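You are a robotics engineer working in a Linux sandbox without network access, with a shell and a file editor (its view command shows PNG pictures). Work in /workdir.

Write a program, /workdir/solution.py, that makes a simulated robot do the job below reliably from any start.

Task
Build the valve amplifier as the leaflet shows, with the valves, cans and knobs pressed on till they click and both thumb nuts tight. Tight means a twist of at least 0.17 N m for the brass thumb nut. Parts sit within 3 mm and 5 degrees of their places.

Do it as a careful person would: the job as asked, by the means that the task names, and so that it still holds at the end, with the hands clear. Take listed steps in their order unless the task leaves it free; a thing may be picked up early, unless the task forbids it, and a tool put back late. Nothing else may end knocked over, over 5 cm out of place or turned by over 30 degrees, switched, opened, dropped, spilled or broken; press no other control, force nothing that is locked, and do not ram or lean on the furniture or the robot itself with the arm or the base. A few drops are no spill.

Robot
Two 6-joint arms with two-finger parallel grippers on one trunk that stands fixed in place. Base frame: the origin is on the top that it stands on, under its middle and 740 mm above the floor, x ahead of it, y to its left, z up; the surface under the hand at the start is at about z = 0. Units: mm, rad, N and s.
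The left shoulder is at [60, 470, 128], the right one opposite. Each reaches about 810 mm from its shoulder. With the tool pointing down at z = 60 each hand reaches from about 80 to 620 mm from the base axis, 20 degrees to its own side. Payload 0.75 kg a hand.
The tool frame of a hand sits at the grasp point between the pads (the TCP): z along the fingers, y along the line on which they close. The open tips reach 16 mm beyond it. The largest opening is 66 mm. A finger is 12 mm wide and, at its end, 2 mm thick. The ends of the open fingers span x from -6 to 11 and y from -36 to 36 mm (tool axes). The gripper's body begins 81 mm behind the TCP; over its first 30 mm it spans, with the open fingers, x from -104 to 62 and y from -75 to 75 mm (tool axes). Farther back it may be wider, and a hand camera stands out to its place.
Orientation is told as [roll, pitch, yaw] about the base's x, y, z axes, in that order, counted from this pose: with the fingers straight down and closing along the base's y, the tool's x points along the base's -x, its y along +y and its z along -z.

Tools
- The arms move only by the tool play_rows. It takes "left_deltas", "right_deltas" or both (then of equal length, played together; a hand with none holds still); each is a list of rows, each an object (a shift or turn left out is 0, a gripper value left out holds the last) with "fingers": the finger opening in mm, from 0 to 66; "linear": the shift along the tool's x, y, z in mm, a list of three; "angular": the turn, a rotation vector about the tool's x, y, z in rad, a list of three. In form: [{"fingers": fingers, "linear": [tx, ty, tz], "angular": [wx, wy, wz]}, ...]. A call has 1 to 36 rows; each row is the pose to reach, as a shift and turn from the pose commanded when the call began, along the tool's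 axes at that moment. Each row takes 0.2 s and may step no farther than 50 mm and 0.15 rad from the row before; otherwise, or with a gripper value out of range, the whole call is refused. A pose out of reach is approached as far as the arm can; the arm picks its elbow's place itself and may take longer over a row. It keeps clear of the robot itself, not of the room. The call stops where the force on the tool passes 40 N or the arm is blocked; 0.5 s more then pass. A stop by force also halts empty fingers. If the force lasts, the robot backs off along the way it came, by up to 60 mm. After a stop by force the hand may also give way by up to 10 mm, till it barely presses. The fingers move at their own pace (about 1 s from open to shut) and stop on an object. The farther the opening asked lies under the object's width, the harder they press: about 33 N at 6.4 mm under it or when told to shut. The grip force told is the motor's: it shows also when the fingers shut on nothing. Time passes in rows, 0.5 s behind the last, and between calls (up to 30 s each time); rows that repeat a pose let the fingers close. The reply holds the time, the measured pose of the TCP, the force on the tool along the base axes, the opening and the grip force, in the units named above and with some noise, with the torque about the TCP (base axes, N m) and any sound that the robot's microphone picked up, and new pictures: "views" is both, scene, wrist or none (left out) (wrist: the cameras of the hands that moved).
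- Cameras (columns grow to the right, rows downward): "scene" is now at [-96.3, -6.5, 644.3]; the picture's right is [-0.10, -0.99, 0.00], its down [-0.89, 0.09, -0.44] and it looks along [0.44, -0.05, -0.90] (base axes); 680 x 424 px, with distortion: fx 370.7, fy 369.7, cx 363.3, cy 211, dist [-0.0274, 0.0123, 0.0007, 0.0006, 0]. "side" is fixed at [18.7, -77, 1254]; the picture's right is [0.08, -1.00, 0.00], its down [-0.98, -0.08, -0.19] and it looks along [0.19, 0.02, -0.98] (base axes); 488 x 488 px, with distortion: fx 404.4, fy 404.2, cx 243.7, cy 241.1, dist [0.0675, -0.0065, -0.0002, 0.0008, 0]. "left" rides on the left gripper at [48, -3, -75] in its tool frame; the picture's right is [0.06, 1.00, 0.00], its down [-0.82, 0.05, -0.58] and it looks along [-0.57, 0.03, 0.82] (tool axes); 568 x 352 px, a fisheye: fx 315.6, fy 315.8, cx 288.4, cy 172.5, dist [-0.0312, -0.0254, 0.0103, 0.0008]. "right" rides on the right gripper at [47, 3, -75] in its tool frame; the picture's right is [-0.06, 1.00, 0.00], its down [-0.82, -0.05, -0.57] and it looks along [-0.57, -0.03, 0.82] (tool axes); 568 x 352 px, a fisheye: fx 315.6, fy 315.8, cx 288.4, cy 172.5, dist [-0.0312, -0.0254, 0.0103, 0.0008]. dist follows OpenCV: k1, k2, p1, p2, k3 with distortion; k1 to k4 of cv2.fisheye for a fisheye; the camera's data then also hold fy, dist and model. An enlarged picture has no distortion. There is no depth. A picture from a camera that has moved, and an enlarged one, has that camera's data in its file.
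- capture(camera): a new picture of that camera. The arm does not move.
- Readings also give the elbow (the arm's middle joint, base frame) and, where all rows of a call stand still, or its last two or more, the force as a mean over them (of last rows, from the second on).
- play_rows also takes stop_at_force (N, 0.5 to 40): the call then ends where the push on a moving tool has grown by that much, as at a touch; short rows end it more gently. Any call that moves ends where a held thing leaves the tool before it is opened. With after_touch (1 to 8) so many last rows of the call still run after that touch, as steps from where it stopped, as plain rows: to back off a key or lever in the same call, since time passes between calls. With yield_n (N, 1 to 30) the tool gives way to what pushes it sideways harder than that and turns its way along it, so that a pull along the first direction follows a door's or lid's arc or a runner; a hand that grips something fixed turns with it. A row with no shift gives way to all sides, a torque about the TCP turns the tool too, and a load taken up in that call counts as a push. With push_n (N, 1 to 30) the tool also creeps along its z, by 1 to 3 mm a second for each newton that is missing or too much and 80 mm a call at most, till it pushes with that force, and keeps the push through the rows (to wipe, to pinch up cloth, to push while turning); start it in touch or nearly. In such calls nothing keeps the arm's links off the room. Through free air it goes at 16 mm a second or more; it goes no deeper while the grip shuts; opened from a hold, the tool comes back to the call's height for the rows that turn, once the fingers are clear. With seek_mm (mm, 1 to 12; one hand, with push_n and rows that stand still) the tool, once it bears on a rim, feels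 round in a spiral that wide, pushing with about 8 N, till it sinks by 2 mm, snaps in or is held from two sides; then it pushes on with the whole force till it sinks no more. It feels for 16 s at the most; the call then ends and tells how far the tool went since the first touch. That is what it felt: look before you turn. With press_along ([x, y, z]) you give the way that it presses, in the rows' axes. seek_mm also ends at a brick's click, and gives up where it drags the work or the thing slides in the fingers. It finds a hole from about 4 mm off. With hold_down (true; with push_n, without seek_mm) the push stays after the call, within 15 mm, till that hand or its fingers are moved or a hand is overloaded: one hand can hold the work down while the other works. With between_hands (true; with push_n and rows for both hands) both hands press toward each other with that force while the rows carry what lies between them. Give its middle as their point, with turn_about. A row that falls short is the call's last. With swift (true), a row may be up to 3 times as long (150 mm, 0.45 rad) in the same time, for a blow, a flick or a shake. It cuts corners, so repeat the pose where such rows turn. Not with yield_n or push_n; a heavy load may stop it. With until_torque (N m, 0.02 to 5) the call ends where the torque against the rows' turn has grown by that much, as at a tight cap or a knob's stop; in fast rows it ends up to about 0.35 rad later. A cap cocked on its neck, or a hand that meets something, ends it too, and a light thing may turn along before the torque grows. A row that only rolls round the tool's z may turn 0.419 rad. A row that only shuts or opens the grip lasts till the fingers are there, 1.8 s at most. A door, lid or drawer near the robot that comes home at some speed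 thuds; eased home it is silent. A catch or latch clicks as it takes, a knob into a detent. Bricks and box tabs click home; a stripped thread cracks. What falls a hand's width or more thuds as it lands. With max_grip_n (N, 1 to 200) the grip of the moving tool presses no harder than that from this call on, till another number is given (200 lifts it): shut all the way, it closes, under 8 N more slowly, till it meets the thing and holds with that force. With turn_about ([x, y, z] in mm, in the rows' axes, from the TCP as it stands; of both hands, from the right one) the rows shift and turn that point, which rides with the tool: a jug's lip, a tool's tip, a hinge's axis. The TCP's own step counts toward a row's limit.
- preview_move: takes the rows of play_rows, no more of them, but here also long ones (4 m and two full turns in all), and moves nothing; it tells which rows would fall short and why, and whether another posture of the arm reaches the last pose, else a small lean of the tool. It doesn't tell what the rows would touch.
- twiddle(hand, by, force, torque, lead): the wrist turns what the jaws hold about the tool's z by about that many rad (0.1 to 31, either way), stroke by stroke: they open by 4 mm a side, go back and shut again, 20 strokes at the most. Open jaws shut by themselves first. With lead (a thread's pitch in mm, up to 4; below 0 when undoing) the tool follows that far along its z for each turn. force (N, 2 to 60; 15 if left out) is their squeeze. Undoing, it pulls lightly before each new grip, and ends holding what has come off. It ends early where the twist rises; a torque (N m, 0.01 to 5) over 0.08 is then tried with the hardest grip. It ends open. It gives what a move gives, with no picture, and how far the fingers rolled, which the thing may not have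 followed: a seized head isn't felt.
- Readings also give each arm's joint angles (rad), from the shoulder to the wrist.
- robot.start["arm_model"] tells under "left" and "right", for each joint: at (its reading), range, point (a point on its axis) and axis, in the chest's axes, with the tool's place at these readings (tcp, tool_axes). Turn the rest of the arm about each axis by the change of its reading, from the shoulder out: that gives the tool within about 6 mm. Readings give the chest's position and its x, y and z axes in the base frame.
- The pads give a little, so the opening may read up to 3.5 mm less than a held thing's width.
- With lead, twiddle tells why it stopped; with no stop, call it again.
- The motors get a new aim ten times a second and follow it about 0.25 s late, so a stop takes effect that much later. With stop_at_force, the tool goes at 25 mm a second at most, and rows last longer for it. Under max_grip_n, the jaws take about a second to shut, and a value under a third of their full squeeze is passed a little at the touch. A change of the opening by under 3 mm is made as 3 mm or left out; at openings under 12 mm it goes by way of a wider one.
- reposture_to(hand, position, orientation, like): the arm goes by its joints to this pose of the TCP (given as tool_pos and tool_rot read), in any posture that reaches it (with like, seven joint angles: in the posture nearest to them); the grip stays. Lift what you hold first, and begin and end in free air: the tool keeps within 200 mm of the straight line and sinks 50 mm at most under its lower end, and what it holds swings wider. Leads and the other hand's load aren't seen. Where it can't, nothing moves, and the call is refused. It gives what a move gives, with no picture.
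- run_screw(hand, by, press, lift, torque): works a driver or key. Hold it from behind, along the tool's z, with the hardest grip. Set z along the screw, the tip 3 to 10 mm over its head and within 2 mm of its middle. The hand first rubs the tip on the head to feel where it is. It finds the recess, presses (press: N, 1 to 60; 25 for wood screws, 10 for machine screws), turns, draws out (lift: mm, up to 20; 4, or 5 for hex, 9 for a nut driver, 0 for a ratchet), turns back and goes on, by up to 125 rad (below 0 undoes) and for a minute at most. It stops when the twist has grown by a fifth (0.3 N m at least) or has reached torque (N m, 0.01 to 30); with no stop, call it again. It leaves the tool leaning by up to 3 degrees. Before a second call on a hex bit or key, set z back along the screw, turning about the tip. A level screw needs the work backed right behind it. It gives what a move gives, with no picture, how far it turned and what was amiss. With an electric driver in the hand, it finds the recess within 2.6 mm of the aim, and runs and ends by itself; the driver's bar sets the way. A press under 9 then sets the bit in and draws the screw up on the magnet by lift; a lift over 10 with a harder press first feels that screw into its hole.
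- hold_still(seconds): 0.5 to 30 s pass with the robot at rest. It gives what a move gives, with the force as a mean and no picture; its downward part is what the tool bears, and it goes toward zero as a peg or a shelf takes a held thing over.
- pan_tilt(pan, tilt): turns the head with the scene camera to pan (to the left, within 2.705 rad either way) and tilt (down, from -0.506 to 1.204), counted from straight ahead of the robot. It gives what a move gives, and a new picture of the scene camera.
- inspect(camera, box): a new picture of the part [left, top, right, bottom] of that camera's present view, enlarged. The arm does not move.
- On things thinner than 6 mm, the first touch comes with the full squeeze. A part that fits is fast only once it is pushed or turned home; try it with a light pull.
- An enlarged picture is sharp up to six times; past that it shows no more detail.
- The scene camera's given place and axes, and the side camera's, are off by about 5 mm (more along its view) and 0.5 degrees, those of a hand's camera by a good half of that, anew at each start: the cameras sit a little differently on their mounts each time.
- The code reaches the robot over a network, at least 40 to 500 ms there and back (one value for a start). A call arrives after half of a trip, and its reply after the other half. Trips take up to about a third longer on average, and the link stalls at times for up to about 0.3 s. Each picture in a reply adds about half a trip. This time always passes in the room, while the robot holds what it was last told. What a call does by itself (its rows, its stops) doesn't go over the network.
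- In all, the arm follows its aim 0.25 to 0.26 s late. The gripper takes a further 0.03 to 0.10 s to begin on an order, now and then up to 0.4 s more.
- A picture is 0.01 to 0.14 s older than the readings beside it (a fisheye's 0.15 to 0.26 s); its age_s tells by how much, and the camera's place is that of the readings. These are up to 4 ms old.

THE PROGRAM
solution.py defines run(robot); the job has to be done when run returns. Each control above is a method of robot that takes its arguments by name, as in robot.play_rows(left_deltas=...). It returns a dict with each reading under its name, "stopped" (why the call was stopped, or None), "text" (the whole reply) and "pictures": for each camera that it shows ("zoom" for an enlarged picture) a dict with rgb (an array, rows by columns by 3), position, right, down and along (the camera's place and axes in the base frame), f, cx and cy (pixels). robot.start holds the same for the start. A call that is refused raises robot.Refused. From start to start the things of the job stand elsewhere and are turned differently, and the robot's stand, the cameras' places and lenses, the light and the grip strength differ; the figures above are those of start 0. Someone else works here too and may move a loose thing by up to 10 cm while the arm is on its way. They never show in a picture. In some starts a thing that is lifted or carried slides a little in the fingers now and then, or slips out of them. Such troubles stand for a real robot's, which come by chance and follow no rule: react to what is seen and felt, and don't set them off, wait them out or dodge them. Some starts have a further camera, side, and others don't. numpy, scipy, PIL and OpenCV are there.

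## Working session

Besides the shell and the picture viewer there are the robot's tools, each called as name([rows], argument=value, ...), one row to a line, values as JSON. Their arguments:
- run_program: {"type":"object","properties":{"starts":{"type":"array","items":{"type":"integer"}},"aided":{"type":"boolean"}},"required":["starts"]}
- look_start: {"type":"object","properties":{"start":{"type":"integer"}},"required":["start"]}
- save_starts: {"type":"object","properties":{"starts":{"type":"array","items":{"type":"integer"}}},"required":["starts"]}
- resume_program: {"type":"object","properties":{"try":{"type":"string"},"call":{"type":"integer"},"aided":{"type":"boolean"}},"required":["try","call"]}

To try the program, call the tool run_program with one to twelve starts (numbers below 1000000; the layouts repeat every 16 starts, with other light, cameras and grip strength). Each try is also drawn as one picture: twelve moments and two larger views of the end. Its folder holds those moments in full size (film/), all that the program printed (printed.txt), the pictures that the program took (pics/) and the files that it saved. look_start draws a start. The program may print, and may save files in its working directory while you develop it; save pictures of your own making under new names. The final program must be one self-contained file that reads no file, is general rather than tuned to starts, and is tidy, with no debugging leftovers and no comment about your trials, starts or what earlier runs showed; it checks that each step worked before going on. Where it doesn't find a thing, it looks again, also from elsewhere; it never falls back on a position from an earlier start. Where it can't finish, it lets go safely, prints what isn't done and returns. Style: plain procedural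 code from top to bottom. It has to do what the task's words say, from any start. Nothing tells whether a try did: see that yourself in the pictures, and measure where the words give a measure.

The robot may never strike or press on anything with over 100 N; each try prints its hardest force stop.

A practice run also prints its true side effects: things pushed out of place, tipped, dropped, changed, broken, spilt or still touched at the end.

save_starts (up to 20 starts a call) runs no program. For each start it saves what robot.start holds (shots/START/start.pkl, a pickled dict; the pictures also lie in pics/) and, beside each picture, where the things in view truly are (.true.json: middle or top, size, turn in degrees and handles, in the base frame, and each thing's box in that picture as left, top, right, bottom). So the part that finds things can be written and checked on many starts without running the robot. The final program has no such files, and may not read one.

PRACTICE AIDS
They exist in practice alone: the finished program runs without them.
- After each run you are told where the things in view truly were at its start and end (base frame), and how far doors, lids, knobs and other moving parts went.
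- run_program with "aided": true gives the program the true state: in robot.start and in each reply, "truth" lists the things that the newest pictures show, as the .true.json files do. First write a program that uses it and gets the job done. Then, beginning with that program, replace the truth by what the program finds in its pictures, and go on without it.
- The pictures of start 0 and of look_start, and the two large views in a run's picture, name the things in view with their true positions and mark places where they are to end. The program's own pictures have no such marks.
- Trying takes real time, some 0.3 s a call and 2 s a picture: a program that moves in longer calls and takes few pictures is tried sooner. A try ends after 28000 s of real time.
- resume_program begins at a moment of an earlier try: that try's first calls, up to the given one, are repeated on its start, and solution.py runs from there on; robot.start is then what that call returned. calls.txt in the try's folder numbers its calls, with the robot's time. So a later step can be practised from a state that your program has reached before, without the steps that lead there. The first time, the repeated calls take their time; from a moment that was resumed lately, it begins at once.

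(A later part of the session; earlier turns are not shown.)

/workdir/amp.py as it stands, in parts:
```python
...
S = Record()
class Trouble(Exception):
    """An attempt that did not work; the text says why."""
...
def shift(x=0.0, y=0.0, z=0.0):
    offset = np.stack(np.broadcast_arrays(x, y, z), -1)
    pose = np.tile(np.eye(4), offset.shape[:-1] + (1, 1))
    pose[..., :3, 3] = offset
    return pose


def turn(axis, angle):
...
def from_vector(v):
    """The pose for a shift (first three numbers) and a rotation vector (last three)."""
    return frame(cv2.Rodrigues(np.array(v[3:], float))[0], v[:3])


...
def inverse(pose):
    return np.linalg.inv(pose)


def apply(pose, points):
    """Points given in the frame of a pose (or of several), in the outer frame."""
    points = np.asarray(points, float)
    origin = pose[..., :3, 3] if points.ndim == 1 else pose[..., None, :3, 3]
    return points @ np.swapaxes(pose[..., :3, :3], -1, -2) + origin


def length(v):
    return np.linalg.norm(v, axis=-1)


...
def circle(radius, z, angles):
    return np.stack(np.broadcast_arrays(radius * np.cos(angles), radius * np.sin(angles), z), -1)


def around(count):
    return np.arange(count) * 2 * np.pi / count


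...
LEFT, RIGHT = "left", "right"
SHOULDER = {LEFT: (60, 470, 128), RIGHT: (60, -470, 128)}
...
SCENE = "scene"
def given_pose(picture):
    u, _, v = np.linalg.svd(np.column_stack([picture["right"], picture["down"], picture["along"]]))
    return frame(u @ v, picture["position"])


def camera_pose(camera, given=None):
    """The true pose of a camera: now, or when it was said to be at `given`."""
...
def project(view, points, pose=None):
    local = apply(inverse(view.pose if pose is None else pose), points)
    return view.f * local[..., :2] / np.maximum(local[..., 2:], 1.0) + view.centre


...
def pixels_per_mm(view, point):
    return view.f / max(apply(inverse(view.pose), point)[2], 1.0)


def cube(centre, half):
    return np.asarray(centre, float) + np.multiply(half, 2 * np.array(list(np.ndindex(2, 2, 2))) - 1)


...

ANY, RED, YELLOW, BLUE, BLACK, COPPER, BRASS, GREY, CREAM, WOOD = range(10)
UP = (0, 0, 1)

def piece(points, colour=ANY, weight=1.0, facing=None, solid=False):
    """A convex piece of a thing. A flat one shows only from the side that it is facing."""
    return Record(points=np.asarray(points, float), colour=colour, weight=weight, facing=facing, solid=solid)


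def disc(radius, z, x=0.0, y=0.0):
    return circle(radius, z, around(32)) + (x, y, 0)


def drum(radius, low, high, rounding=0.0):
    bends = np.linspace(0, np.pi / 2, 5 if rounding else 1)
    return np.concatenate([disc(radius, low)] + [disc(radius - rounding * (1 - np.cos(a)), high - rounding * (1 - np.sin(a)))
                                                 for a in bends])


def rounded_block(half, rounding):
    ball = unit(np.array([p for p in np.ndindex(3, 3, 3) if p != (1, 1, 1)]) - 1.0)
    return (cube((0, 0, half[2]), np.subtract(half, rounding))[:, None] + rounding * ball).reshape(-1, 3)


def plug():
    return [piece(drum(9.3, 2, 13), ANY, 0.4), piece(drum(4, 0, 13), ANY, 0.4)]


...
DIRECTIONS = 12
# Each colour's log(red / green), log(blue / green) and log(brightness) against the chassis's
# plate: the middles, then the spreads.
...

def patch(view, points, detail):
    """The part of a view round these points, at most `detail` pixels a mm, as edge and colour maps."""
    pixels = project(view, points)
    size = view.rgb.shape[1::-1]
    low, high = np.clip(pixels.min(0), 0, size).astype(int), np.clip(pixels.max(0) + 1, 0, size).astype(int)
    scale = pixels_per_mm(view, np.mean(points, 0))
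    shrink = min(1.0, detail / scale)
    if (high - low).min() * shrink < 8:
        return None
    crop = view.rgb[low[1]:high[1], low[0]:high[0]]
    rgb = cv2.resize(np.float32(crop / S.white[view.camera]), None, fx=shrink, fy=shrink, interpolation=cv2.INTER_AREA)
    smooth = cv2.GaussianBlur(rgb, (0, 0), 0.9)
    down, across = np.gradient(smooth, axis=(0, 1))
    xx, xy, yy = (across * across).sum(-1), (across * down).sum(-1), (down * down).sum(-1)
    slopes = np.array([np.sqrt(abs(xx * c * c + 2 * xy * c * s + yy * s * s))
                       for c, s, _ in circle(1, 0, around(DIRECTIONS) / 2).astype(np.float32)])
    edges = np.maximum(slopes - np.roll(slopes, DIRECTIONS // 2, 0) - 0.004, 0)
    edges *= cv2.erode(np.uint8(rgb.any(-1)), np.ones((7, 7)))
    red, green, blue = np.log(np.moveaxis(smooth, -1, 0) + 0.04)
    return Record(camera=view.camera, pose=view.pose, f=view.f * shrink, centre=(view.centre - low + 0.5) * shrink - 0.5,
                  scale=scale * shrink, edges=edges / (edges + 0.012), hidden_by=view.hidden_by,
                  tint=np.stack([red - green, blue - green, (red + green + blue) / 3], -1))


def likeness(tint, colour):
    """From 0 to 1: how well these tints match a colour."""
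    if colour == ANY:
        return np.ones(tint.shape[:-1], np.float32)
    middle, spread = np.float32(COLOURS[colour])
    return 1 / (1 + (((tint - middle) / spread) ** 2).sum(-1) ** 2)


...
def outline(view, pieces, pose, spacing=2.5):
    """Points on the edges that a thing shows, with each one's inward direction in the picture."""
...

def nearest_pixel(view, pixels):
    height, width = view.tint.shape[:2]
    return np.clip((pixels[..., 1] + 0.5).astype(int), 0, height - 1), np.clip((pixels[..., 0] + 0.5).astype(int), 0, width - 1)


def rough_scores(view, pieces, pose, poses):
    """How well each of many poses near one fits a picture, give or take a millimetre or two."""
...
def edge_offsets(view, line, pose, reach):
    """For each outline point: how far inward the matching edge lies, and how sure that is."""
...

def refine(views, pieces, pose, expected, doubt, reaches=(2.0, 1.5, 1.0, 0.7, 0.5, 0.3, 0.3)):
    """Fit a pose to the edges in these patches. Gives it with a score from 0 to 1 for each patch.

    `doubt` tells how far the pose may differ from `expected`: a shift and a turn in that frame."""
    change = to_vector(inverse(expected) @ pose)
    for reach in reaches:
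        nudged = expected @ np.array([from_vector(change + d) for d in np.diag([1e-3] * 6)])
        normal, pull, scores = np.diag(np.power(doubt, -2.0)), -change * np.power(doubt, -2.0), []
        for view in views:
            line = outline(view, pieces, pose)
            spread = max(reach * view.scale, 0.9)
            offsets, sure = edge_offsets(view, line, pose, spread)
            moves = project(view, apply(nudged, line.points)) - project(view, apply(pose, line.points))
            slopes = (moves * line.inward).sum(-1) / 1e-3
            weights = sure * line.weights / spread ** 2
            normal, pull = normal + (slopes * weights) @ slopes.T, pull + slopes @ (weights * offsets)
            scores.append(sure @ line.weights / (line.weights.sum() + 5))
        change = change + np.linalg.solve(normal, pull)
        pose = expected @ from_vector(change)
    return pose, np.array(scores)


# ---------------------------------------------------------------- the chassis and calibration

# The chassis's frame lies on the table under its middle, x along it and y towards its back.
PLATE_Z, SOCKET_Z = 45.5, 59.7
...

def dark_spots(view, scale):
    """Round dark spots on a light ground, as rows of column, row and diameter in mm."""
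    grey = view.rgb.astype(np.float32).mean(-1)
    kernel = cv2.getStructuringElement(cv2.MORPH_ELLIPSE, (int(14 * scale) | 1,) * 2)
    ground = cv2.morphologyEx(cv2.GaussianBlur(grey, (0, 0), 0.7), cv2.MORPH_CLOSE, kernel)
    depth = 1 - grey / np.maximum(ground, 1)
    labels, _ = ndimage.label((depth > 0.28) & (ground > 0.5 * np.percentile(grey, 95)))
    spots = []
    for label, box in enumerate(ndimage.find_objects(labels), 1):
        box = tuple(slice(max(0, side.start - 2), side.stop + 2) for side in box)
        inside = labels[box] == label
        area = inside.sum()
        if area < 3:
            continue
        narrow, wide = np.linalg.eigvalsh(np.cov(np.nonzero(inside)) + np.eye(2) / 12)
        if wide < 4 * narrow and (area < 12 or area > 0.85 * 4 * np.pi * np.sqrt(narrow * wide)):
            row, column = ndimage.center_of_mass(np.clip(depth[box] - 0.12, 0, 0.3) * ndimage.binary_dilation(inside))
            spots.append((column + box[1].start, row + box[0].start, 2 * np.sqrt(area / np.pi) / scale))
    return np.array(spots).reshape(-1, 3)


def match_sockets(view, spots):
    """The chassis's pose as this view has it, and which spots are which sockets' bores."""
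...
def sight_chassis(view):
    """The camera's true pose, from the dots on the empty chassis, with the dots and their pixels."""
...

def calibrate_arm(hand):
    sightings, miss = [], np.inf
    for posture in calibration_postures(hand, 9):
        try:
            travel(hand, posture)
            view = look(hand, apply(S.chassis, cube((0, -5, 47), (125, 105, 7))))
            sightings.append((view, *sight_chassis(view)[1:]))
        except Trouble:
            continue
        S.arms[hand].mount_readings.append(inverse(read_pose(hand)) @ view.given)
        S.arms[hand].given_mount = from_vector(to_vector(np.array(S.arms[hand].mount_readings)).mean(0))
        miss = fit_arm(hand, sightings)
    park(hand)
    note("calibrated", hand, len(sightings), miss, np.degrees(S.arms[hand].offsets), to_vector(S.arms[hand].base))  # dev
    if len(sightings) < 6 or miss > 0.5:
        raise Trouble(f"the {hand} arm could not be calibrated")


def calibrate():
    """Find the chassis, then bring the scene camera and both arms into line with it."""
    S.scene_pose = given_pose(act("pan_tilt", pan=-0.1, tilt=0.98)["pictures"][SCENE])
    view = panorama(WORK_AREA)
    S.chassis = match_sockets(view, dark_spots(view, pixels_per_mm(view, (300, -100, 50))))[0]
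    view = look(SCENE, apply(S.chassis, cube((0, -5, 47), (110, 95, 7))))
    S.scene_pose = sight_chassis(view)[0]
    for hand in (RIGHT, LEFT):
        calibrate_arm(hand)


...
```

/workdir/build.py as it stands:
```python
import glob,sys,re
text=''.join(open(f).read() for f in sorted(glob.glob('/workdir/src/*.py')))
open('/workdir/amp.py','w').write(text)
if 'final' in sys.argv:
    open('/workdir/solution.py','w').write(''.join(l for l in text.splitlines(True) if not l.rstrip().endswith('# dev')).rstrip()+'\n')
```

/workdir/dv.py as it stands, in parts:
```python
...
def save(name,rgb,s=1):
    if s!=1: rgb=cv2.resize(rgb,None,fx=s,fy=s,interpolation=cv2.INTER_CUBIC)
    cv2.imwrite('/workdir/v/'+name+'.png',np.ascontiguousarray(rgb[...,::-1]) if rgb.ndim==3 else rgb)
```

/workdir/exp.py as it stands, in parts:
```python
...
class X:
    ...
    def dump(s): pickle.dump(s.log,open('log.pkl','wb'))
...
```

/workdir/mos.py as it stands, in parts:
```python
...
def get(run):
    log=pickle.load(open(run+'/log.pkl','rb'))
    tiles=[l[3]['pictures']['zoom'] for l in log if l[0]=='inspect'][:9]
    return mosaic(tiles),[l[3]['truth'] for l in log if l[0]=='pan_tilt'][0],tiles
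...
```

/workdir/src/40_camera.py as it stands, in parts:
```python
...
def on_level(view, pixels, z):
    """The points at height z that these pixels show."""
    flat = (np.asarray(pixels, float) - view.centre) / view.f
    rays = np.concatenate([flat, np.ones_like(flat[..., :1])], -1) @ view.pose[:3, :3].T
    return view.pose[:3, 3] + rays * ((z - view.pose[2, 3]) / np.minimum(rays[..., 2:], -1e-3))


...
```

```bash
cd /workdir && python3 - <<'E'
import re
p='src/50_calibrate.py'; s=open(p).read()
a=s.index("# The chassis's frame lies"); b=s.index("def dark_spots")
s=s[:a]+s[b:]
s=s.replace("# ---------------------------------------------------------------- the chassis and calibration","# ---------------------------------------------------------------- calibration")
s=s.replace('''def calibrate_arm(hand):
    sightings, miss = [], np.inf''','''def plate_colour(view):
    """The colour that a camera gives the chassis's plate; all other colours are judged against it."""
    marks = apply(S.chassis, [(x, y, PLATE_Z) for x in range(-100, 101, 5) for y in (-87, -47, 23)])
    return np.median(view.rgb[nearest_pixel(view.rgb, project(view, marks))], 0)


def calibrate_arm(hand):
    sightings, miss = [], np.inf''')
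s=s.replace('''        raise Trouble(f"the {hand} arm could not be calibrated")
''','''        raise Trouble(f"the {hand} arm could not be calibrated")
    for view, _, _ in sightings:
        view.pose = camera_pose(hand, view.given)
    S.white[hand] = np.median([plate_colour(view) for view, _, _ in sightings], 0)
''')
s=s.replace('''    S.scene_pose = sight_chassis(view)[0]
''','''    S.scene_pose = view.pose = sight_chassis(view)[0]
    S.white = {SCENE: plate_colour(view)}
''')
open(p,'w').write(s)

p='src/44_shapes.py'; s=open(p).read()
s=s.replace('''ANY, RED, YELLOW, BLUE, BLACK, COPPER, BRASS, GREY, CREAM, WOOD = range(10)
''','''ANY, RED, YELLOW, BLUE, BLACK, COPPER, BRASS, GREY, CREAM, DARK = range(10)
# Each colour's log(red / green), log(blue / green) and log(brightness) against the chassis's
# plate: the middles, then the spreads.
COLOURS = {RED: ((0.9, 0.06, -1.0), (0.4, 0.2, 0.9)), YELLOW: ((0.12, -1.15, -0.6), (0.15, 0.55, 0.9)),
           BLUE: ((-0.38, 0.75, -0.85), (0.28, 0.33, 0.9)), BLACK: ((-0.06, 0.12, -1.7), (0.25, 0.25, 0.75)),
           COPPER: ((0.42, -0.27, -0.85), (0.2, 0.2, 0.9)), BRASS: ((0.2, -0.85, -0.8), (0.13, 0.35, 0.9)),
           GREY: ((-0.07, 0.15, -0.4), (0.13, 0.13, 1.2)), CREAM: ((0, 0, 0), (0.08, 0.1, 0.6)),
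           DARK: ((0.2, -0.2, -2.2), (1.5, 1.5, 1.0))}
''')
a=s.index("def plug()")
s=s[:a]+'''def part_kind(name, shape, half, height, colour, mark, grip, width=None, is_round=True, plugs_in=False):
    """`mark` is the height at which its colour shows best, `grip` the height at which it is held for fitting."""
    return Record(name=name, shape=shape, half=np.broadcast_to(half, 2), height=height, colour=colour, mark=mark,
                  grip=grip, width=width or 2 * np.min(half), is_round=is_round, plugs_in=plugs_in)


def plug():
    return [piece(drum(9.3, 2, 13), ANY, 0.4), piece(drum(4, 0, 13), ANY, 0.4)]


def valve(name, colour, radius, height):
    glass = radius - 0.9
    shape = [piece(drum(radius, 13, 31.5, 0.8), colour, 1.6, solid=True), piece(drum(glass, 31.5, height, 7.5), ANY, 0.7),
             piece(disc(glass - 0.9, 36), ANY, 0.3), piece(disc(glass - 0.9, height - 15.5), ANY, 0.3)] + plug()
    return part_kind(name, shape, radius, height, colour, 22, height - 12, 2 * glass, plugs_in=True)


def tube(radius, bore, low, high, colour, inside):
    return [piece(drum(radius, low, high), colour), piece(disc(radius, high), colour, 1.0, UP),
            piece(disc(bore, high), inside, 1.0 + 4 / bore, UP), piece(disc(bore, 0), inside, 1.0, (0, 0, -1))]


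RECTIFIER = valve("rectifier valve", BLACK, 16, 99)
POWER_VALVE = valve("power valve", RED, 15.5, 89)
INPUT_VALVE = valve("input valve", YELLOW, 14.5, 69)
CAN = part_kind("capacitor can", [piece(drum(15, 13, 71, 1.5), BLUE, solid=True), piece(disc(12, 71), GREY, 0.7, UP)] + plug(),
                15, 71, BLUE, 42, 59, plugs_in=True)
SHIELD = part_kind("valve shield", tube(20, 17.7, 0, 66, COPPER, ANY), 20, 66, COPPER, 35, 60)
SPACER = part_kind("guard spacer", tube(10, 2.9, 0, 52, GREY, DARK), 10, 52, GREY, 52, 48)
NUT = part_kind("thumb nut", tube(12.2, 2.8, 5, 14, BRASS, DARK), 12.2, 14, BRASS, 12, 19)
KNOB = part_kind("knob", [piece(drum(13.7, 0, 18, 1.0), BLACK), piece(disc(12.2, 18), GREY, 1.0, UP)], 13.7, 18, BLACK, 12, 19)
TRANSFORMER = part_kind(
    "output transformer",
    [piece(rounded_block((26, 23, 25), 4), BLACK), piece(cube((0, 0, 50), (26, 10, 0)), GREY, 1.0, UP),
     *(piece(cube((side * 26, 0, 25), (0, 10, 25)), GREY, 0.5, (side, 0, 0)) for side in (-1, 1))],
    (26, 23), 50, BLACK, 30, 42, is_round=False)
GUARD = part_kind(
    "valve guard",
    [piece(cube((0, 0, 5), (156, 28, 0)), GREY, 0.6, UP),
     *(piece(disc(radius, 5, side * x), ANY, 1.0, UP) for radius, x in ((21.4, 30), (17.9, 88), (3, 143)) for side in (-1, 1))],
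    (156, 28), 5, GREY, 5, 12, is_round=False)
GUARD_REST_Z = 16.0

# The chassis's frame lies on the table under its middle, x along it and y towards its back.
PLATE_Z, SOCKET_Z, STUD_TOP, SHAFT_TOP = 45.0, 59.5, 114.0, 58.0
FRONT_ROW, BACK_ROW = -8, 62
SOCKETS = np.array([(x, FRONT_ROW, SOCKET_Z) for x in (-88, -30, 30, 88)] + [(x, BACK_ROW, SOCKET_Z) for x in (-52, 0, 52)])
PIN_HOLES = np.concatenate([socket + circle(8.73, 0, around(8)) for socket in SOCKETS])
DIAL_DOTS = np.concatenate([circle(18.77, PLATE_Z, np.radians(np.linspace(-45, 225, 11))) + (x, -71.1, 0)
                            for x in (-49.4, 49.4)])
DOTS = np.concatenate([PIN_HOLES, DIAL_DOTS])


def pair(kind, x, y, z):
    return [(kind, shift(side * x, y, z)) for side in (-1, 1)]


# The leaflet's steps in their order: each part's kind and its seat on the chassis.
STEPS = (pair(TRANSFORMER, 119, 61, PLATE_Z) + [(RECTIFIER, shift(0, BACK_ROW, 46.5))] + pair(CAN, 52, BACK_ROW, 46.5)
         + pair(POWER_VALVE, 88, FRONT_ROW, 46.5) + pair(INPUT_VALVE, 30, FRONT_ROW, 46.5) + pair(SHIELD, 30, FRONT_ROW, PLATE_Z)
         + pair(SPACER, 143, FRONT_ROW, PLATE_Z) + [(GUARD, shift(0, FRONT_ROW, 97))] + pair(NUT, 143, FRONT_ROW, 102)
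         + pair(KNOB, 50, -72, 47.5))


'''
open(p,'w').write(s)

p='src/46_fit.py'; s=open(p).read()
a=s.index("# Each colour's log"); b=s.index("def patch")
s=s[:a]+"\n\n"+s[b:]
s=s.replace('''def nearest_pixel(view, pixels):
    height, width = view.tint.shape[:2]
''','''def nearest_pixel(image, pixels):
    height, width = image.shape[:2]
''').replace("nearest_pixel(view, ","nearest_pixel(view.tint, ")
a=s.index("def refine")
s=s[:a]+'''def refine(views, pieces, start, pivot, doubt, reaches=(2.0, 1.5, 1.0, 0.7, 0.5, 0.3, 0.3)):
    """Fit a pose to the edges in these patches. Gives it with a score from 0 to 1 for each patch.

    `doubt` tells how far the pose may be off: a shift and a turn in the frame `pivot`."""
    change, pose, local = np.zeros(6), start, inverse(pivot) @ start
    for reach in reaches:
        nudged = pivot @ np.array([from_vector(change + d) for d in np.diag([1e-3] * 6)]) @ local
        normal, pull, scores = np.diag(np.power(doubt, -2.0)), -change * np.power(doubt, -2.0), []
        for view in views:
            line = outline(view, pieces, pose)
            spread = max(reach * view.scale, 0.9)
            offsets, sure = edge_offsets(view, line, pose, spread)
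            moves = project(view, apply(nudged, line.points)) - project(view, apply(pose, line.points))
            slopes = (moves * line.inward).sum(-1) / 1e-3
            weights = sure * line.weights / spread ** 2
            normal, pull = normal + (slopes * weights) @ slopes.T, pull + slopes @ (weights * offsets)
            scores.append(sure @ line.weights / (line.weights.sum() + 5))
        change = change + np.linalg.solve(normal, pull)
        pose = pivot @ from_vector(change) @ local
    return pose, np.array(scores)


'''
s=s.replace('''    red, green, blue = np.log(np.moveaxis(smooth, -1, 0) + 0.04)
''','').replace('''hidden_by=view.hidden_by,
                  tint=np.stack([red - green, blue - green, (red + green + blue) / 3], -1))''','''hidden_by=view.hidden_by, tint=tint_of(smooth))''')
s=s.replace('''def patch(view''','''def tint_of(rgb):
    red, green, blue = np.log(np.moveaxis(rgb, -1, 0) + np.float32(0.04))
    return np.stack([red - green, blue - green, (red + green + blue) / 3], -1)


def patch(view''')
open(p,'w').write(s)
E
python3 build.py
cat > pans.py <<'E'
from dev import *; from amp import *
from mos import get
import amp
def load(l):
    return pickle.load(open(f'data/pan{l}.pkl','rb'))
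def use(l):
    d=load(l); S.chassis=d['chassis']; S.white={SCENE:d['white']}; S.scene_pose=d['view'].pose; return d['view'],d['truth']
if __name__=='__main__':
  for s in range(16,32):
    m,t,tiles=get(f'runs/00{7 if s<24 else 8}_start{s}')
    v=Record(camera=SCENE,rgb=m['rgb'],f=m['f'],centre=np.array([m['cx'],m['cy']]),pose=given_pose(m),hidden_by=[])
    S.chassis=match_sockets(v,dark_spots(v,pixels_per_mm(v,(300,-100,50))))[0]
    try: v.pose,pts,px=sight_chassis(v)
    except Trouble as e: print(e); pts=[]
    w=plate_colour(v)
    print(s%16,v.rgb.shape,len(pts),S.chassis[:2,3]-t[0]['centre'][:2],v.pose[:3,3]-m['position'],w)
    pickle.dump(dict(view=v,chassis=S.chassis,white=w,truth=t),open(f'data/pan{s%16}.pkl','wb'))
E
python3 pans.py
```

```text
0 (950, 1564, 3) 77 [ 0.75 -7.99] [1.42 0.43 2.23] [167. 157. 132.]
1 (952, 1569, 3) 77 [-0.83 -6.07] [-8.99 -3.79  2.65] [181. 176. 148.]
2 (950, 1569, 3) 78 [-5.53 -4.89] [-5.18 -6.12  1.71] [153. 142. 124.]
3 (949, 1568, 3) 76 [4.89 2.17] [ 0.31 -0.77 -7.58] [175. 159. 132.]
4 (952, 1568, 3) 74 [5.22 9.17] [2.82 9.03 9.63] [172. 161. 134.]
5 (947, 1565, 3) 77 [0.47 5.19] [-7.3   8.65  8.38] [170. 166. 145.]
6 (949, 1571, 3) 78 [-7.4   1.92] [-6.33  1.48 -8.33] [255. 238. 198.]
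7 (951, 1570, 3) 76 [-1.41 -0.33] [-9.17  3.17  9.94] [211. 197. 168.]
8 (950, 1569, 3) 78 [-7.36  7.66] [-5.66  4.72 -0.76] [180. 172. 149.]
9 (951, 1567, 3) 78 [-5.11 -6.41] [ 0.78 -5.03  4.68] [187. 189. 170.]
10 (948, 1568, 3) 78 [ 3.22 -1.91] [-2.18 -4.58 -0.1 ] [198. 182. 151.]
11 (949, 1567, 3) 76 [-3.8  -3.92] [-3.85 -0.07  5.97] [254. 250. 213.]
12 (949, 1566, 3) 78 [-0.23  3.48] [-7.42  2.15  2.3 ] [179. 175. 151.]
13 (953, 1569, 3) 78 [ 5.34 -7.31] [-1.97 -2.9  -2.88] [188. 175. 143.]
14 (954, 1567, 3) 78 [-13.02   7.44] [-4.24  9.79 -5.4 ] [191. 172. 137.]
15 (951, 1568, 3) 76 [ 6.56 -1.31] [ 2.32  0.85 -5.09] [179. 166. 138.]
```

```bash
cd /workdir && python3 - <<'E'
p='src/44_shapes.py'; s=open(p).read()
s=s.replace('''def part_kind(name, shape, half, height, colour, mark, grip, width=None, is_round=True, plugs_in=False):
    """`mark` is the height at which its colour shows best, `grip` the height at which it is held for fitting."""
    return Record(name=name, shape=shape, half=np.broadcast_to(half, 2), height=height, colour=colour, mark=mark,
                  grip=grip, width=width or 2 * np.min(half), is_round=is_round, plugs_in=plugs_in)
''','''def part_kind(name, shape, half, height, mark, sign, grip, width=None, plugs_in=False):
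    """At the point `mark` a part shows its `sign`: a colour, or a ring of that radius.
    For fitting it is held from above at the height `grip`, where it is `width` wide."""
    return Record(name=name, shape=shape, half=np.broadcast_to(half, 2), is_round=np.isscalar(half), height=height,
                  mark=np.array(mark, float), sign=sign, grip=grip, width=width or 2 * np.min(half), plugs_in=plugs_in)
''')
s=s.replace("radius, height, colour, 22, height - 12,","radius, height, (0, 0, 22), colour, height - 12,")
s=s.replace("15, 71, BLUE, 42, 59,","15, 71, (0, 0, 42), BLUE, 59,")
s=s.replace("20, 66, COPPER, 35, 60)","20, 66, (0, 0, 40), COPPER, 60)")
s=s.replace("10, 52, GREY, 52, 48)","10, 52, (0, 0, 52), 10.0, 48)")
s=s.replace("12.2, 14, BRASS, 12, 19)","12.2, 14, (0, 0, 12), BRASS, 19)")
s=s.replace("13.7, 18, BLACK, 12, 19)","13.7, 18, (0, 0, 18), 12.2, 19)")
s=s.replace("(26, 23), 50, BLACK, 30, 42, is_round=False)","(26, 23), 50, (0, 0, 30), BLACK, 42)")
s=s.replace("(156, 28), 5, GREY, 5, 12, is_round=False)","(156, 28), 5, (30, 0, 5), 21.4, 12)")
s=s.replace('''ANY, RED, YELLOW, BLUE, BLACK, COPPER, BRASS, GREY, CREAM, DARK = range(10)''','''ANY, RED, YELLOW, BLUE, BLACK, COPPER, BRASS, GREY, CREAM, DARK = range(10)''')
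s=s.replace("GUARD_REST_Z = 16.0","GUARD_REST_Z, RACK_LIFT = 16.0, 8.0")
open(p,'w').write(s)
E
cat > src/55_find.py <<'E'
# ---------------------------------------------------------------- finding the parts

TABLE_LOW, TABLE_HIGH = np.array([20, -620]), np.array([720, 440])


def grid(low, high, step, z=0.0):
    x, y = np.meshgrid(*(np.arange(a, b + 1e-6, step) for a, b in zip(low, high)), indexing="ij")
    return np.stack([x, y, np.full_like(x, z, dtype=float)], -1)


def colours_at(view, points):
    pixels = np.float32(project(view, points))
    return np.float32(cv2.remap(view.rgb, pixels[..., 0], pixels[..., 1], cv2.INTER_LINEAR) / S.white[view.camera])


def rests(kind, propped=False):
    """The ways in which a part may stand or lie, each with its mark over the origin."""
    if kind.name == GUARD.name:
        poses = shift(z=GUARD_REST_Z) @ turn(Z, around(120))
    elif not kind.is_round:
        poses = turn(Z, around(14) / 2)
    else:
        poses = shift(z=[0, RACK_LIFT] if kind.plugs_in else [0])
    if kind.is_round and kind.height > 3 * kind.half[0]:
        for slope in (0, -0.16, 0.16, -0.33, 0.33, -0.5, 0.5) if propped else (0,):
            lift = kind.half[0] * np.cos(slope) + (kind.height / 2 - 8) * abs(np.sin(slope))
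            poses = np.concatenate([poses, shift(z=lift) @ turn(Z, around(36)) @ turn(Y, np.pi / 2 - slope) @ shift(z=-kind.height / 2)])
    return shift(*-apply(poses, kind.mark).T[:2]) @ poses


def is_upright(pose):
    return pose[2, 2] > 0.9


def middle_of(kind, pose):
    return apply(pose, (0, 0, kind.height / 2))


def patches(views, kind, point, reach, detail):
    box = cube(point, (reach, reach, min(reach, kind.height + 20)))
    return [p for p in (patch(view, box, detail) for view in views) if p]


def fit_resting(views, kind, pose):
    """Refine the pose of a part on the table; one view cannot tell its height or slope."""
    middle = middle_of(kind, pose)
    free = 0.1 if len(views) == 1 else 1.0
    doubt = (10, 10, 1.5 * free, 0.01 * free, 0.01 * free, 0.3) if is_upright(pose) else (10, 10, 5 * free, 0.2 * free, 0.2 * free, 0.3)
    close = patches(views, kind, middle, max(kind.half.max(), kind.height / 2) * 1.2 + 14, 4.0)
    pose, scores = refine(close, kind.shape, pose, shift(*middle), doubt)
    return pose, scores.mean() if len(scores) else 0.0


def search(views, kind, sign_at, reach, propped=False):
    """The best fitting pose, and its score, of a part whose mark the first view shows near a point."""
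    pixel = project(views[0], sign_at)
    wide = patches(views, kind, sign_at, reach + max(kind.half.max() + kind.mark[0], kind.height - 15) + 12, 1.3)
    offsets = shift(*grid((-reach, -reach), (reach, reach), 2.0).reshape(-1, 3).T)
    tried = []
    for rest in rests(kind, propped) if wide else ():
        centred = shift(*on_level(views[0], pixel, apply(rest, kind.mark)[2])[:2]) @ rest
        scores = sum(rough_scores(view, kind.shape, centred, offsets @ centred) for view in wide)
        tried.append((scores.max(), offsets[scores.argmax()] @ centred))
    best = sorted(tried, key=lambda t: -t[0])[:3]
    return max([fit_resting(views, kind, pose) for _, pose in best], key=lambda t: t[1], default=(None, 0.0))


def signs(view, kind, low, high, most):
    """The points where a part's colour or ring shows best."""
    points = grid(low, high, 1.0, apply(rests(kind)[0], kind.mark)[2])
    rgb = cv2.GaussianBlur(colours_at(view, points), (0, 0), 0.8)
    if isinstance(kind.sign, float):
        along_x, along_y = np.gradient(rgb.mean(-1))
        votes = 0
        for c, s, _ in circle(1, 0, around(24)).astype(np.float32):
            edge = np.maximum(abs(along_x * c + along_y * s) - abs(along_y * c - along_x * s) - 0.002, 0)
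            votes = votes + np.roll(edge / (edge + 0.01), (-round(kind.sign * c), -round(kind.sign * s)), (0, 1)) / 24
    else:
        votes = cv2.GaussianBlur(likeness(tint_of(rgb), kind.sign) * rgb.any(-1), (0, 0), 0.4 * kind.half.min())
    peaks = (votes == ndimage.maximum_filter(votes, 25)) & (votes > 0.15)
    return points[peaks][np.argsort(-votes[peaks])[:most]]


E
python3 build.py
cat > t1.py <<'E'
from pans import *
import sys,time
KINDS=[TRANSFORMER,RECTIFIER,CAN,POWER_VALVE,INPUT_VALVE,SHIELD,SPACER,GUARD,NUT,KNOB]
out={}
for l in map(int,sys.argv[1:]):
    v,truth=use(l); t0=time.time(); d=S.chassis[:3,3]-[*truth[0]['centre'][:2],0]; o=[]
    for k in KINDS:
        tr=[np.array(t['centre'])+d for t in truth if k.name in t['name']]
        res=[]
        for i,p in enumerate(signs(v,k,TABLE_LOW,TABLE_HIGH,30)):
            pose,sc=search([v],k,p,14 if k.sign==BLACK or k.sign==COPPER else 8)
            if pose is None: continue
            m=middle_of(k,pose); e=min([length(m-c) for c in tr],default=999)
            res.append((sc,e,i,pose))
        out[l,k.name]=res
        res.sort(key=lambda r:-r[0]); seen=[]; txt=''
        for sc,e,i,pose in res:
            m=middle_of(k,pose)
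            if any(length(m-s)<18 for s in seen): continue
            seen.append(m)
            if len(seen)<=(2 if k in(RECTIFIER,GUARD) else 3) or e<15: txt+=f" {sc*100:.0f}"+(f"*{i}" if e<15 else '')
        o.append(k.name[:3]+k.name[-2:]+':'+txt)
    print(l,' | '.join(o),f'{time.time()-t0:.0f}s',flush=True)
    pickle.dump({k:v for k,v in out.items() if k[0]==l},open(f'data/det{l}.pkl','wb'))
E
sed -i 's/def part_kind(name/def part_kind(name/' src/44_shapes.py
sed -i 's/k in(RECTIFIER,GUARD)/k.name in(RECTIFIER.name,GUARD.name)/' t1.py
export OMP_NUM_THREADS=1 OPENBLAS_NUM_THREADS=1; (python3 t1.py 0 1 > /tmp/a.txt 2>&1 & python3 t1.py 2 3 > /tmp/b.txt 2>&1; wait); cat /tmp/a.txt /tmp/b.txt
```

```text
0 outer: 64*2 24 24 19*6 | recve: 48*10 35 | capan: 56*2 51*1 16 | powve: 58*1 51*0 23 | inpve: 54*1 52*0 33 | valld: 67*1 59*0 25 | guaer: 75*8 63*11 38 | valrd: 89*1 28 | thuut: 72*1 69 15 | knoob: 62 61 30 63s
1 outer: 39*7 26 20 18*6 | recve: 51*18 35 | capan: 60*0 47*1 17 | powve: 50*0 22 21*1 | inpve: 55*1 53*0 33 | valld: 60*1 47*0 22 | guaer: 69*0 39 35 | valrd: 86*0 43 | thuut: 59*0 56 14 | knoob: 63 62 33 50s
2 outer: 31*4 28*3 23 | recve: 47*9 32 | capan: 71*0 50*1 19 | powve: 57*0 40*1 23 | inpve: 59*1 51*0 31 | valld: 57*0 37 24 | guaer: 70*0 70*1 34 | valrd: 83*1 41 | thuut: 73 57*1 21 | knoob: 63 63 33 58s
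3 outer: 69*2 30 23 16*7 | recve: 37*8 33 | capan: 64*0 63*2 18 | powve: 54*1 52*0 23 | inpve: 55*1 45*0 33 | valld: 28 23 23 | guaer: 73*10 64*9 38 | valrd: 87*1 44 | thuut: 69 68*1 13 | knoob: 63 62 32 50s
```

```bash
cd /workdir && cat > vis.py <<'E'
from pans import *
from dv import save
KINDS=[TRANSFORMER,RECTIFIER,CAN,POWER_VALVE,INPUT_VALVE,SHIELD,SPACER,GUARD,NUT,KNOB]
def crop(view,pts,size=220,margin=12,gam=.75,marks=()):
    px=project(view,pts); m=margin*pixels_per_mm(view,np.mean(pts,0))
    lo,hi=px.min(0)-m,px.max(0)+m; k=size/(hi-lo).max(); lo=(lo+hi)/2-size/2/k
    im=cv2.warpAffine(view.rgb,np.c_[k*np.eye(2),-k*lo],(size,size),flags=cv2.INTER_CUBIC); im=(255*np.clip(im/220,0,1)**gam).astype(np.uint8)
    for P,col in marks:
        for p in (project(view,P)-lo)*k: cv2.circle(im,tuple(int(np.clip(a,-999,9999)*16) for a in p),14,col,-1,cv2.LINE_AA,4)
    return im
def line(view,pieces,pose):
    v=Record(**vars(view)); v.tint=view.rgb; return apply(pose,outline(v,pieces,pose).points)
def draw(view,kind,pose,size=220,margin=10,text=''):
    im=crop(view,apply(pose,np.concatenate([p.points for p in kind.shape])),size,margin,marks=[(line(view,kind.shape,pose),(0,255,0))])
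    cv2.putText(im,text,(2,12),0,.45,(255,0,255)); return im
def sheet(ims,cols,name='a'):
    ims=list(ims)
    while len(ims)%cols: ims.append(ims[0]*0)
    save(name,np.vstack([np.hstack(ims[i:i+cols]) for i in range(0,len(ims),cols)]))
E
cat > t2.py <<'E'
from vis import *
ims=[]
for l in range(4):
    v,truth=use(l); det=pickle.load(open(f'data/det{l}.pkl','rb')); d=S.chassis[:3,3]-[*truth[0]['centre'][:2],0]
    for k in KINDS:
        for t in truth:
            if k.name not in t['name']: continue
            c=np.array(t['centre'])+d; res=det[l,k.name]
            near=[r for r in res if length(middle_of(k,r[3])-c)<15]
            if near and max(r[0] for r in near)>.42: continue
            r=min(res,key=lambda r:length(middle_of(k,r[3])-c))
            sg=signs(v,k,TABLE_LOW,TABLE_HIGH,60)
            im=crop(v,cube(c,22),marks=[(line(v,k.shape,r[3]),(0,255,0)),(sg,(255,0,255)),(c[None],(255,255,0))]); cv2.putText(im,f'{l} {r[0]:.2f}',(2,12),0,.45,(255,0,255)); ims.append(im)
sheet(ims,5)
E
rm -f v/a.png; python3 t2.py
```

```text
(no output)
```

View /workdir/v/a.png

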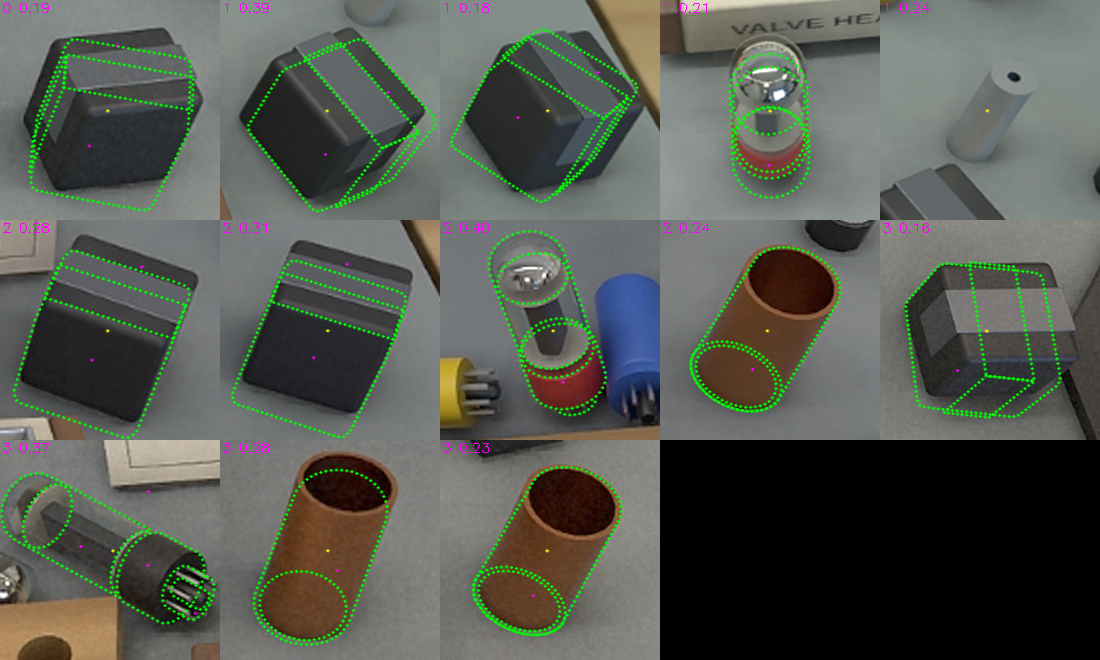

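```bash
cd /workdir && python3 - <<'E'
p='src/44_shapes.py'; s=open(p).read()
s=s.replace("(0, 0, 40), COPPER","(0, 0, 22), COPPER").replace("(0, 0, 30), BLACK","(0, 0, 15), BLACK").replace("(0, 0, 42), BLUE","(0, 0, 38), BLUE")
s=s.replace("(0, 0, 52), 10.0,","(0, 0, 52), (2.9, 10),").replace("(0, 0, 18), 12.2,","(0, 0, 18), (12.2,),").replace("(30, 0, 5), 21.4,","(30, 0, 5), (21.4,),")
s=s.replace("a colour, or a ring of that radius.","a colour, or rings of these radii.")
open(p,'w').write(s)
p='src/55_find.py'; s=open(p).read()
a=s.index("def search")
s=s[:a]+'''def guesses(views, kind, sign_at, propped=False):
    """Roughly fitting poses, with their scores, of a part whose sign the first view shows at a point."""
    reach = 4 if isinstance(kind.sign, tuple) else 2 * round(0.35 * kind.half.max()) + 4
    pixel = project(views[0], sign_at)
    wide = patches(views, kind, sign_at, reach + max(kind.half.max() + kind.mark[0], kind.height - 15) + 12, 1.3)
    offsets = shift(*grid((-reach, -reach), (reach, reach), 2.0).reshape(-1, 3).T)
    tried = []
    for rest in rests(kind, propped) if wide else ():
        centred = shift(*on_level(views[0], pixel, apply(rest, kind.mark)[2])[:2]) @ rest
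        scores = sum(rough_scores(view, kind.shape, centred, offsets @ centred) for view in wide)
        tried.append((scores.max(), offsets[scores.argmax()] @ centred))
    return sorted(tried, key=lambda t: -t[0])[:3]


def signs(view, kind, low, high, most):
    """The points where a part's colour or rings show best."""
    points = grid(low, high, 1.0, apply(rests(kind)[0], kind.mark)[2])
    rgb = cv2.GaussianBlur(colours_at(view, points), (0, 0), 0.8)
    if isinstance(kind.sign, tuple):
        along_x, along_y = np.gradient(rgb.mean(-1))
        votes = 0
        for c, s, _ in circle(1, 0, around(24)).astype(np.float32):
            edge = np.maximum(abs(along_x * c + along_y * s) - abs(along_y * c - along_x * s) - 0.002, 0)
            for radius in kind.sign:
                votes = votes + np.roll(edge / (edge + 0.01), (-round(radius * c), -round(radius * s)), (0, 1))
        votes = votes / (24 * len(kind.sign))
    else:
        votes = cv2.GaussianBlur(likeness(tint_of(rgb), kind.sign) * rgb.any(-1), (0, 0), 0.4 * kind.half.min())
    peaks = (votes == ndimage.maximum_filter(votes, 19)) & (votes > 0.15)
    ranked = points[peaks][np.argsort(-votes[peaks])]
    return ranked[~behind_fixtures(view, ranked)][:most]


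def behind_fixtures(view, points):
    """Which of these points are seen on the chassis or the robot rather than on the table."""
    pixels = project(view, points)
    return distance(on_level(view, pixels, PLATE_Z), fixed_solids()) < -4


def detect(views, kind, low, high, most, propped=False):
    """Poses of this kind's parts within a rectangle, the best fitting first, with their scores."""
    rough = sorted((g for at in signs(views[0], kind, low, high, 2 * most) for g in guesses(views, kind, at, propped)),
                   key=lambda g: -g[0])
    found = []
    for pose, score in sorted((fit_resting(views, kind, pose) for _, pose in rough[:most]), key=lambda f: -f[1]):
        if all(length(middle_of(kind, pose) - middle_of(kind, other)) > 1.5 * kind.half.min() for other, _ in found):
            found.append((pose, score))
    return found


'''
open(p,'w').write(s)
E
cat > src/48_world.py <<'E'
# ---------------------------------------------------------------- what is in the way

def solid(pose, half, low, high, rounding=0.0):
    """An upright box in a frame, its corners rounded; fully rounded it is a cylinder."""
    middle = pose @ shift(z=(low + high) / 2)
    return Record(middle=middle[:3, 3], inverse=inverse(middle), rounding=rounding,
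                  half=np.append(np.broadcast_to(half, 2), (high - low) / 2))


def distance(points, solids, beyond=60.0):
    """From each point to the nearest solid, below zero inside it, and `beyond` at the most."""
    nearest = np.full(points.shape[:-1], beyond)
    for thing in solids:
        gap = abs(apply(thing.inverse, points)) - thing.half
        near = gap.max(-1) < nearest
        flat = gap[near, :2] + thing.rounding
        both = np.stack([length(np.maximum(flat, 0)) + np.minimum(flat.max(-1), 0) - thing.rounding, gap[near, 2]], -1)
        nearest[near] = np.minimum(nearest[near], length(np.maximum(both, 0)) + np.minimum(both.max(-1), 0))
    return nearest


def part_solid(kind, pose):
    return solid(pose, kind.half, 0, kind.height, kind.half[0] if kind.is_round else 0)


def fixed_solids():
    """The chassis, the robot's post and the feet of its arms."""
    solids = [solid(S.chassis, (172, 100), 0, PLATE_Z + 2), solid(np.eye(4), 62, 0, 700, 62)]
    for hand in (LEFT, RIGHT):
        foot = shift(*SHOULDER[hand][:2])
        solids += [solid(foot, 110, 0, 46, 110), solid(foot, 75, 0, 180, 75)]
    return solids


E
python3 build.py
cat > t1.py <<'E'
from vis import *
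import sys,time
for l in map(int,sys.argv[1:]):
    v,truth=use(l); t0=time.time(); d=S.chassis[:3,3]-[*truth[0]['centre'][:2],0]; o=[]; out={}
    for k in KINDS:
        tr=[np.array(t['centre'])+d for t in truth if k.name in t['name']]
        res=[(sc,min([length(middle_of(k,p)-c) for c in tr],default=999),0,p) for p,sc in detect([v],k,TABLE_LOW,TABLE_HIGH,12)]
        out[l,k.name]=res; n=1 if k is RECTIFIER or k is GUARD else 2
        o.append(k.name.split()[-1 if k.name[:5] in('valve','guard','thumb','outpu') else 0][:3]+''.join(f" {r[0]*100:.0f}"+'*'*int(r[1]<18) for i,r in enumerate(res) if i<=n or r[1]<18))
    print(l,'|'.join(o),f'{time.time()-t0:.0f}s',flush=True)
    pickle.dump(out,open(f'data/det{l}.pkl','wb'))
E
export OMP_NUM_THREADS=1 OPENBLAS_NUM_THREADS=1; (python3 t1.py 0 1 2 3 4 5 6 7 > /tmp/a.txt 2>&1 & python3 t1.py 8 9 10 11 12 13 14 15 > /tmp/b.txt 2>&1; wait); cat /tmp/a.txt /tmp/b.txt
```

```text
0 tra 71* 64* 23|rec 48* 26|cap 56* 51*|pow 58* 51* 28|inp 54* 52* 33|shi 67* 59* 22|spa 75* 63* 51|gua 89* 28|nut 72* 69 15|kno 62 61 30 31s
1 tra 68* 62* 26|rec 51* 31|cap 60* 47* 20|pow 50* 44* 40|inp 55* 53* 33|shi 59* 47* 21|spa 69* 59* 43|gua 86* 23|nut 59* 56 14|kno 63 62 33 31s
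2 tra 72* 66* 21|rec 47* 32|cap 71* 50* 19|pow 57* 40* 32|inp 59* 51* 31|shi 59* 57* 36|spa 70* 70* 31|gua 83* 25|nut 73 57* 21|kno 63 63 33 32s
3 tra 69* 64* 30|rec 37* 33|cap 64* 63* 39|pow 54* 52* 37|inp 55* 45* 33|shi 60* 49* 22|spa 73* 64* 50|gua 87* 24|nut 69 68* 13|kno 63 62 32 34s
4 tra 68* 66* 24|rec 54* 34|cap 57* 51* 16|pow 60* 54* 25|inp 54* 52* 32|shi 67* 50* 27|spa 68* 54* 49|gua 80* 26|nut 63 62* 14|kno 63 59 34 32s
5 tra 65* 61* 27|rec 44* 34|cap 62* 53*|pow 55* 51* 38|inp 55* 53* 42|shi 51* 43* 25|spa 71* 64* 45|gua 78* 32|nut 64* 62 23|kno 62 61 35 35s
6 tra 71* 59* 21|rec 50* 33|cap 63* 55* 31|pow 59* 55* 38|inp 60* 55* 32|shi 59* 59* 20|spa 70* 67* 50|gua 85* 22|nut 62 59* 21|kno 64 63 33 33s
7 tra 71* 62* 28|rec 45* 31|cap 54* 53* 20|pow 54* 47* 21|inp 55* 50* 44|shi 53* 46* 22|spa 71* 60* 45|gua 83* 23|nut 66 60* 18|kno 64 63 32 29s
8 tra 71* 66* 28|rec 47* 34|cap 60* 59* 20|pow 55* 40* 22|inp 66* 56* 46|shi 55* 46* 22|spa 74* 65* 49|gua 87* 24|nut 63* 61 15|kno 64 59 33 30s
9 tra 76* 58* 22|rec 36* 34|cap 57* 54* 24|pow 55* 53* 20|inp 62* 55* 32|shi 66* 50* 34|spa 67* 64* 45|gua 87* 23|nut 68 64* 14|kno 62 56 32 30s
10 tra 67* 65* 26|rec 49* 32|cap 61* 49* 19|pow 52* 47* 23|inp 52* 38* 31|shi 61* 49* 30|spa 75* 74* 40*|gua 85* 23|nut 64 59* 21|kno 61 60 30 30s
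11 tra 70* 62* 20|rec 41* 33|cap 48* 46* 20|pow 55* 47* 21|inp 51* 50* 44|shi 59* 44* 24|spa 69* 66* 29*|gua 83* 23|nut 57* 56 18|kno 61 59 34 30s
12 tra 67* 55* 22|rec 43* 31|cap 71* 57* 19|pow 52* 46* 43|inp 52* 48* 31|shi 57* 51* 27|spa 70* 53* 31*|gua 84* 23|nut 63 61* 15|kno 64 60 32 35s
13 tra 64* 60* 19|rec 49* 33|cap 59* 57* 19|pow 58* 49* 20|inp 52* 50* 33|shi 59* 56* 21|spa 75* 59* 47|gua 81* 25|nut 66* 60 15|kno 57 44 36 33s
14 tra 68* 65* 20|rec 43* 33|cap 56* 55* 29|pow 55* 51* 28|inp 54* 48* 32|shi 57* 48* 24|spa 71* 69* 38|gua 86* 22|nut 65* 64 15|kno 59 54 34 37s
15 tra 67* 63* 26|rec 46* 25|cap 62* 57* 18|pow 51* 39* 22|inp 66* 42* 32|shi 59* 49* 20|spa 70* 65* 51|gua 83* 25|nut 67 64* 17|kno 64 59 32 29s
```

```bash
cd /workdir && cat > t2.py <<'E'
from vis import *
F=[]
for l in range(16):
    det=pickle.load(open(f'data/det{l}.pkl','rb'))
    for k in KINDS:
        n=1 if k is RECTIFIER or k is GUARD else 2; r=det[l,k.name]
        if len(r)>n: F.append((r[n][0]/np.median([0.46 if k is RECTIFIER else .53 if k.plugs_in else .65]),l,k,r[n]))
        F.append((-9,l,k,r[n-1]))
ims=[]; cnt={}
for _,l,k,r in sorted(F,key=lambda f:-f[0]):
    cnt[k.name]=cnt.get(k.name,0)+1
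    if cnt[k.name]>3 or len(ims)>=12: continue
    v,t=use(l); ims.append(draw(v,k,r[3],180,text=f'{l} {k.name[:9]} {r[0]:.2f}'))
for _,l,k,r in sorted([f for f in F if f[0]==-9],key=lambda f:f[3][0])[:6]:
    v,t=use(l); ims.append(draw(v,k,r[3],180,text=f'T{l} {k.name[:9]} {r[0]:.2f}'))
sheet(ims,6)
E
rm -f v/a.png; python3 t2.py
```

```text
(no output)
```

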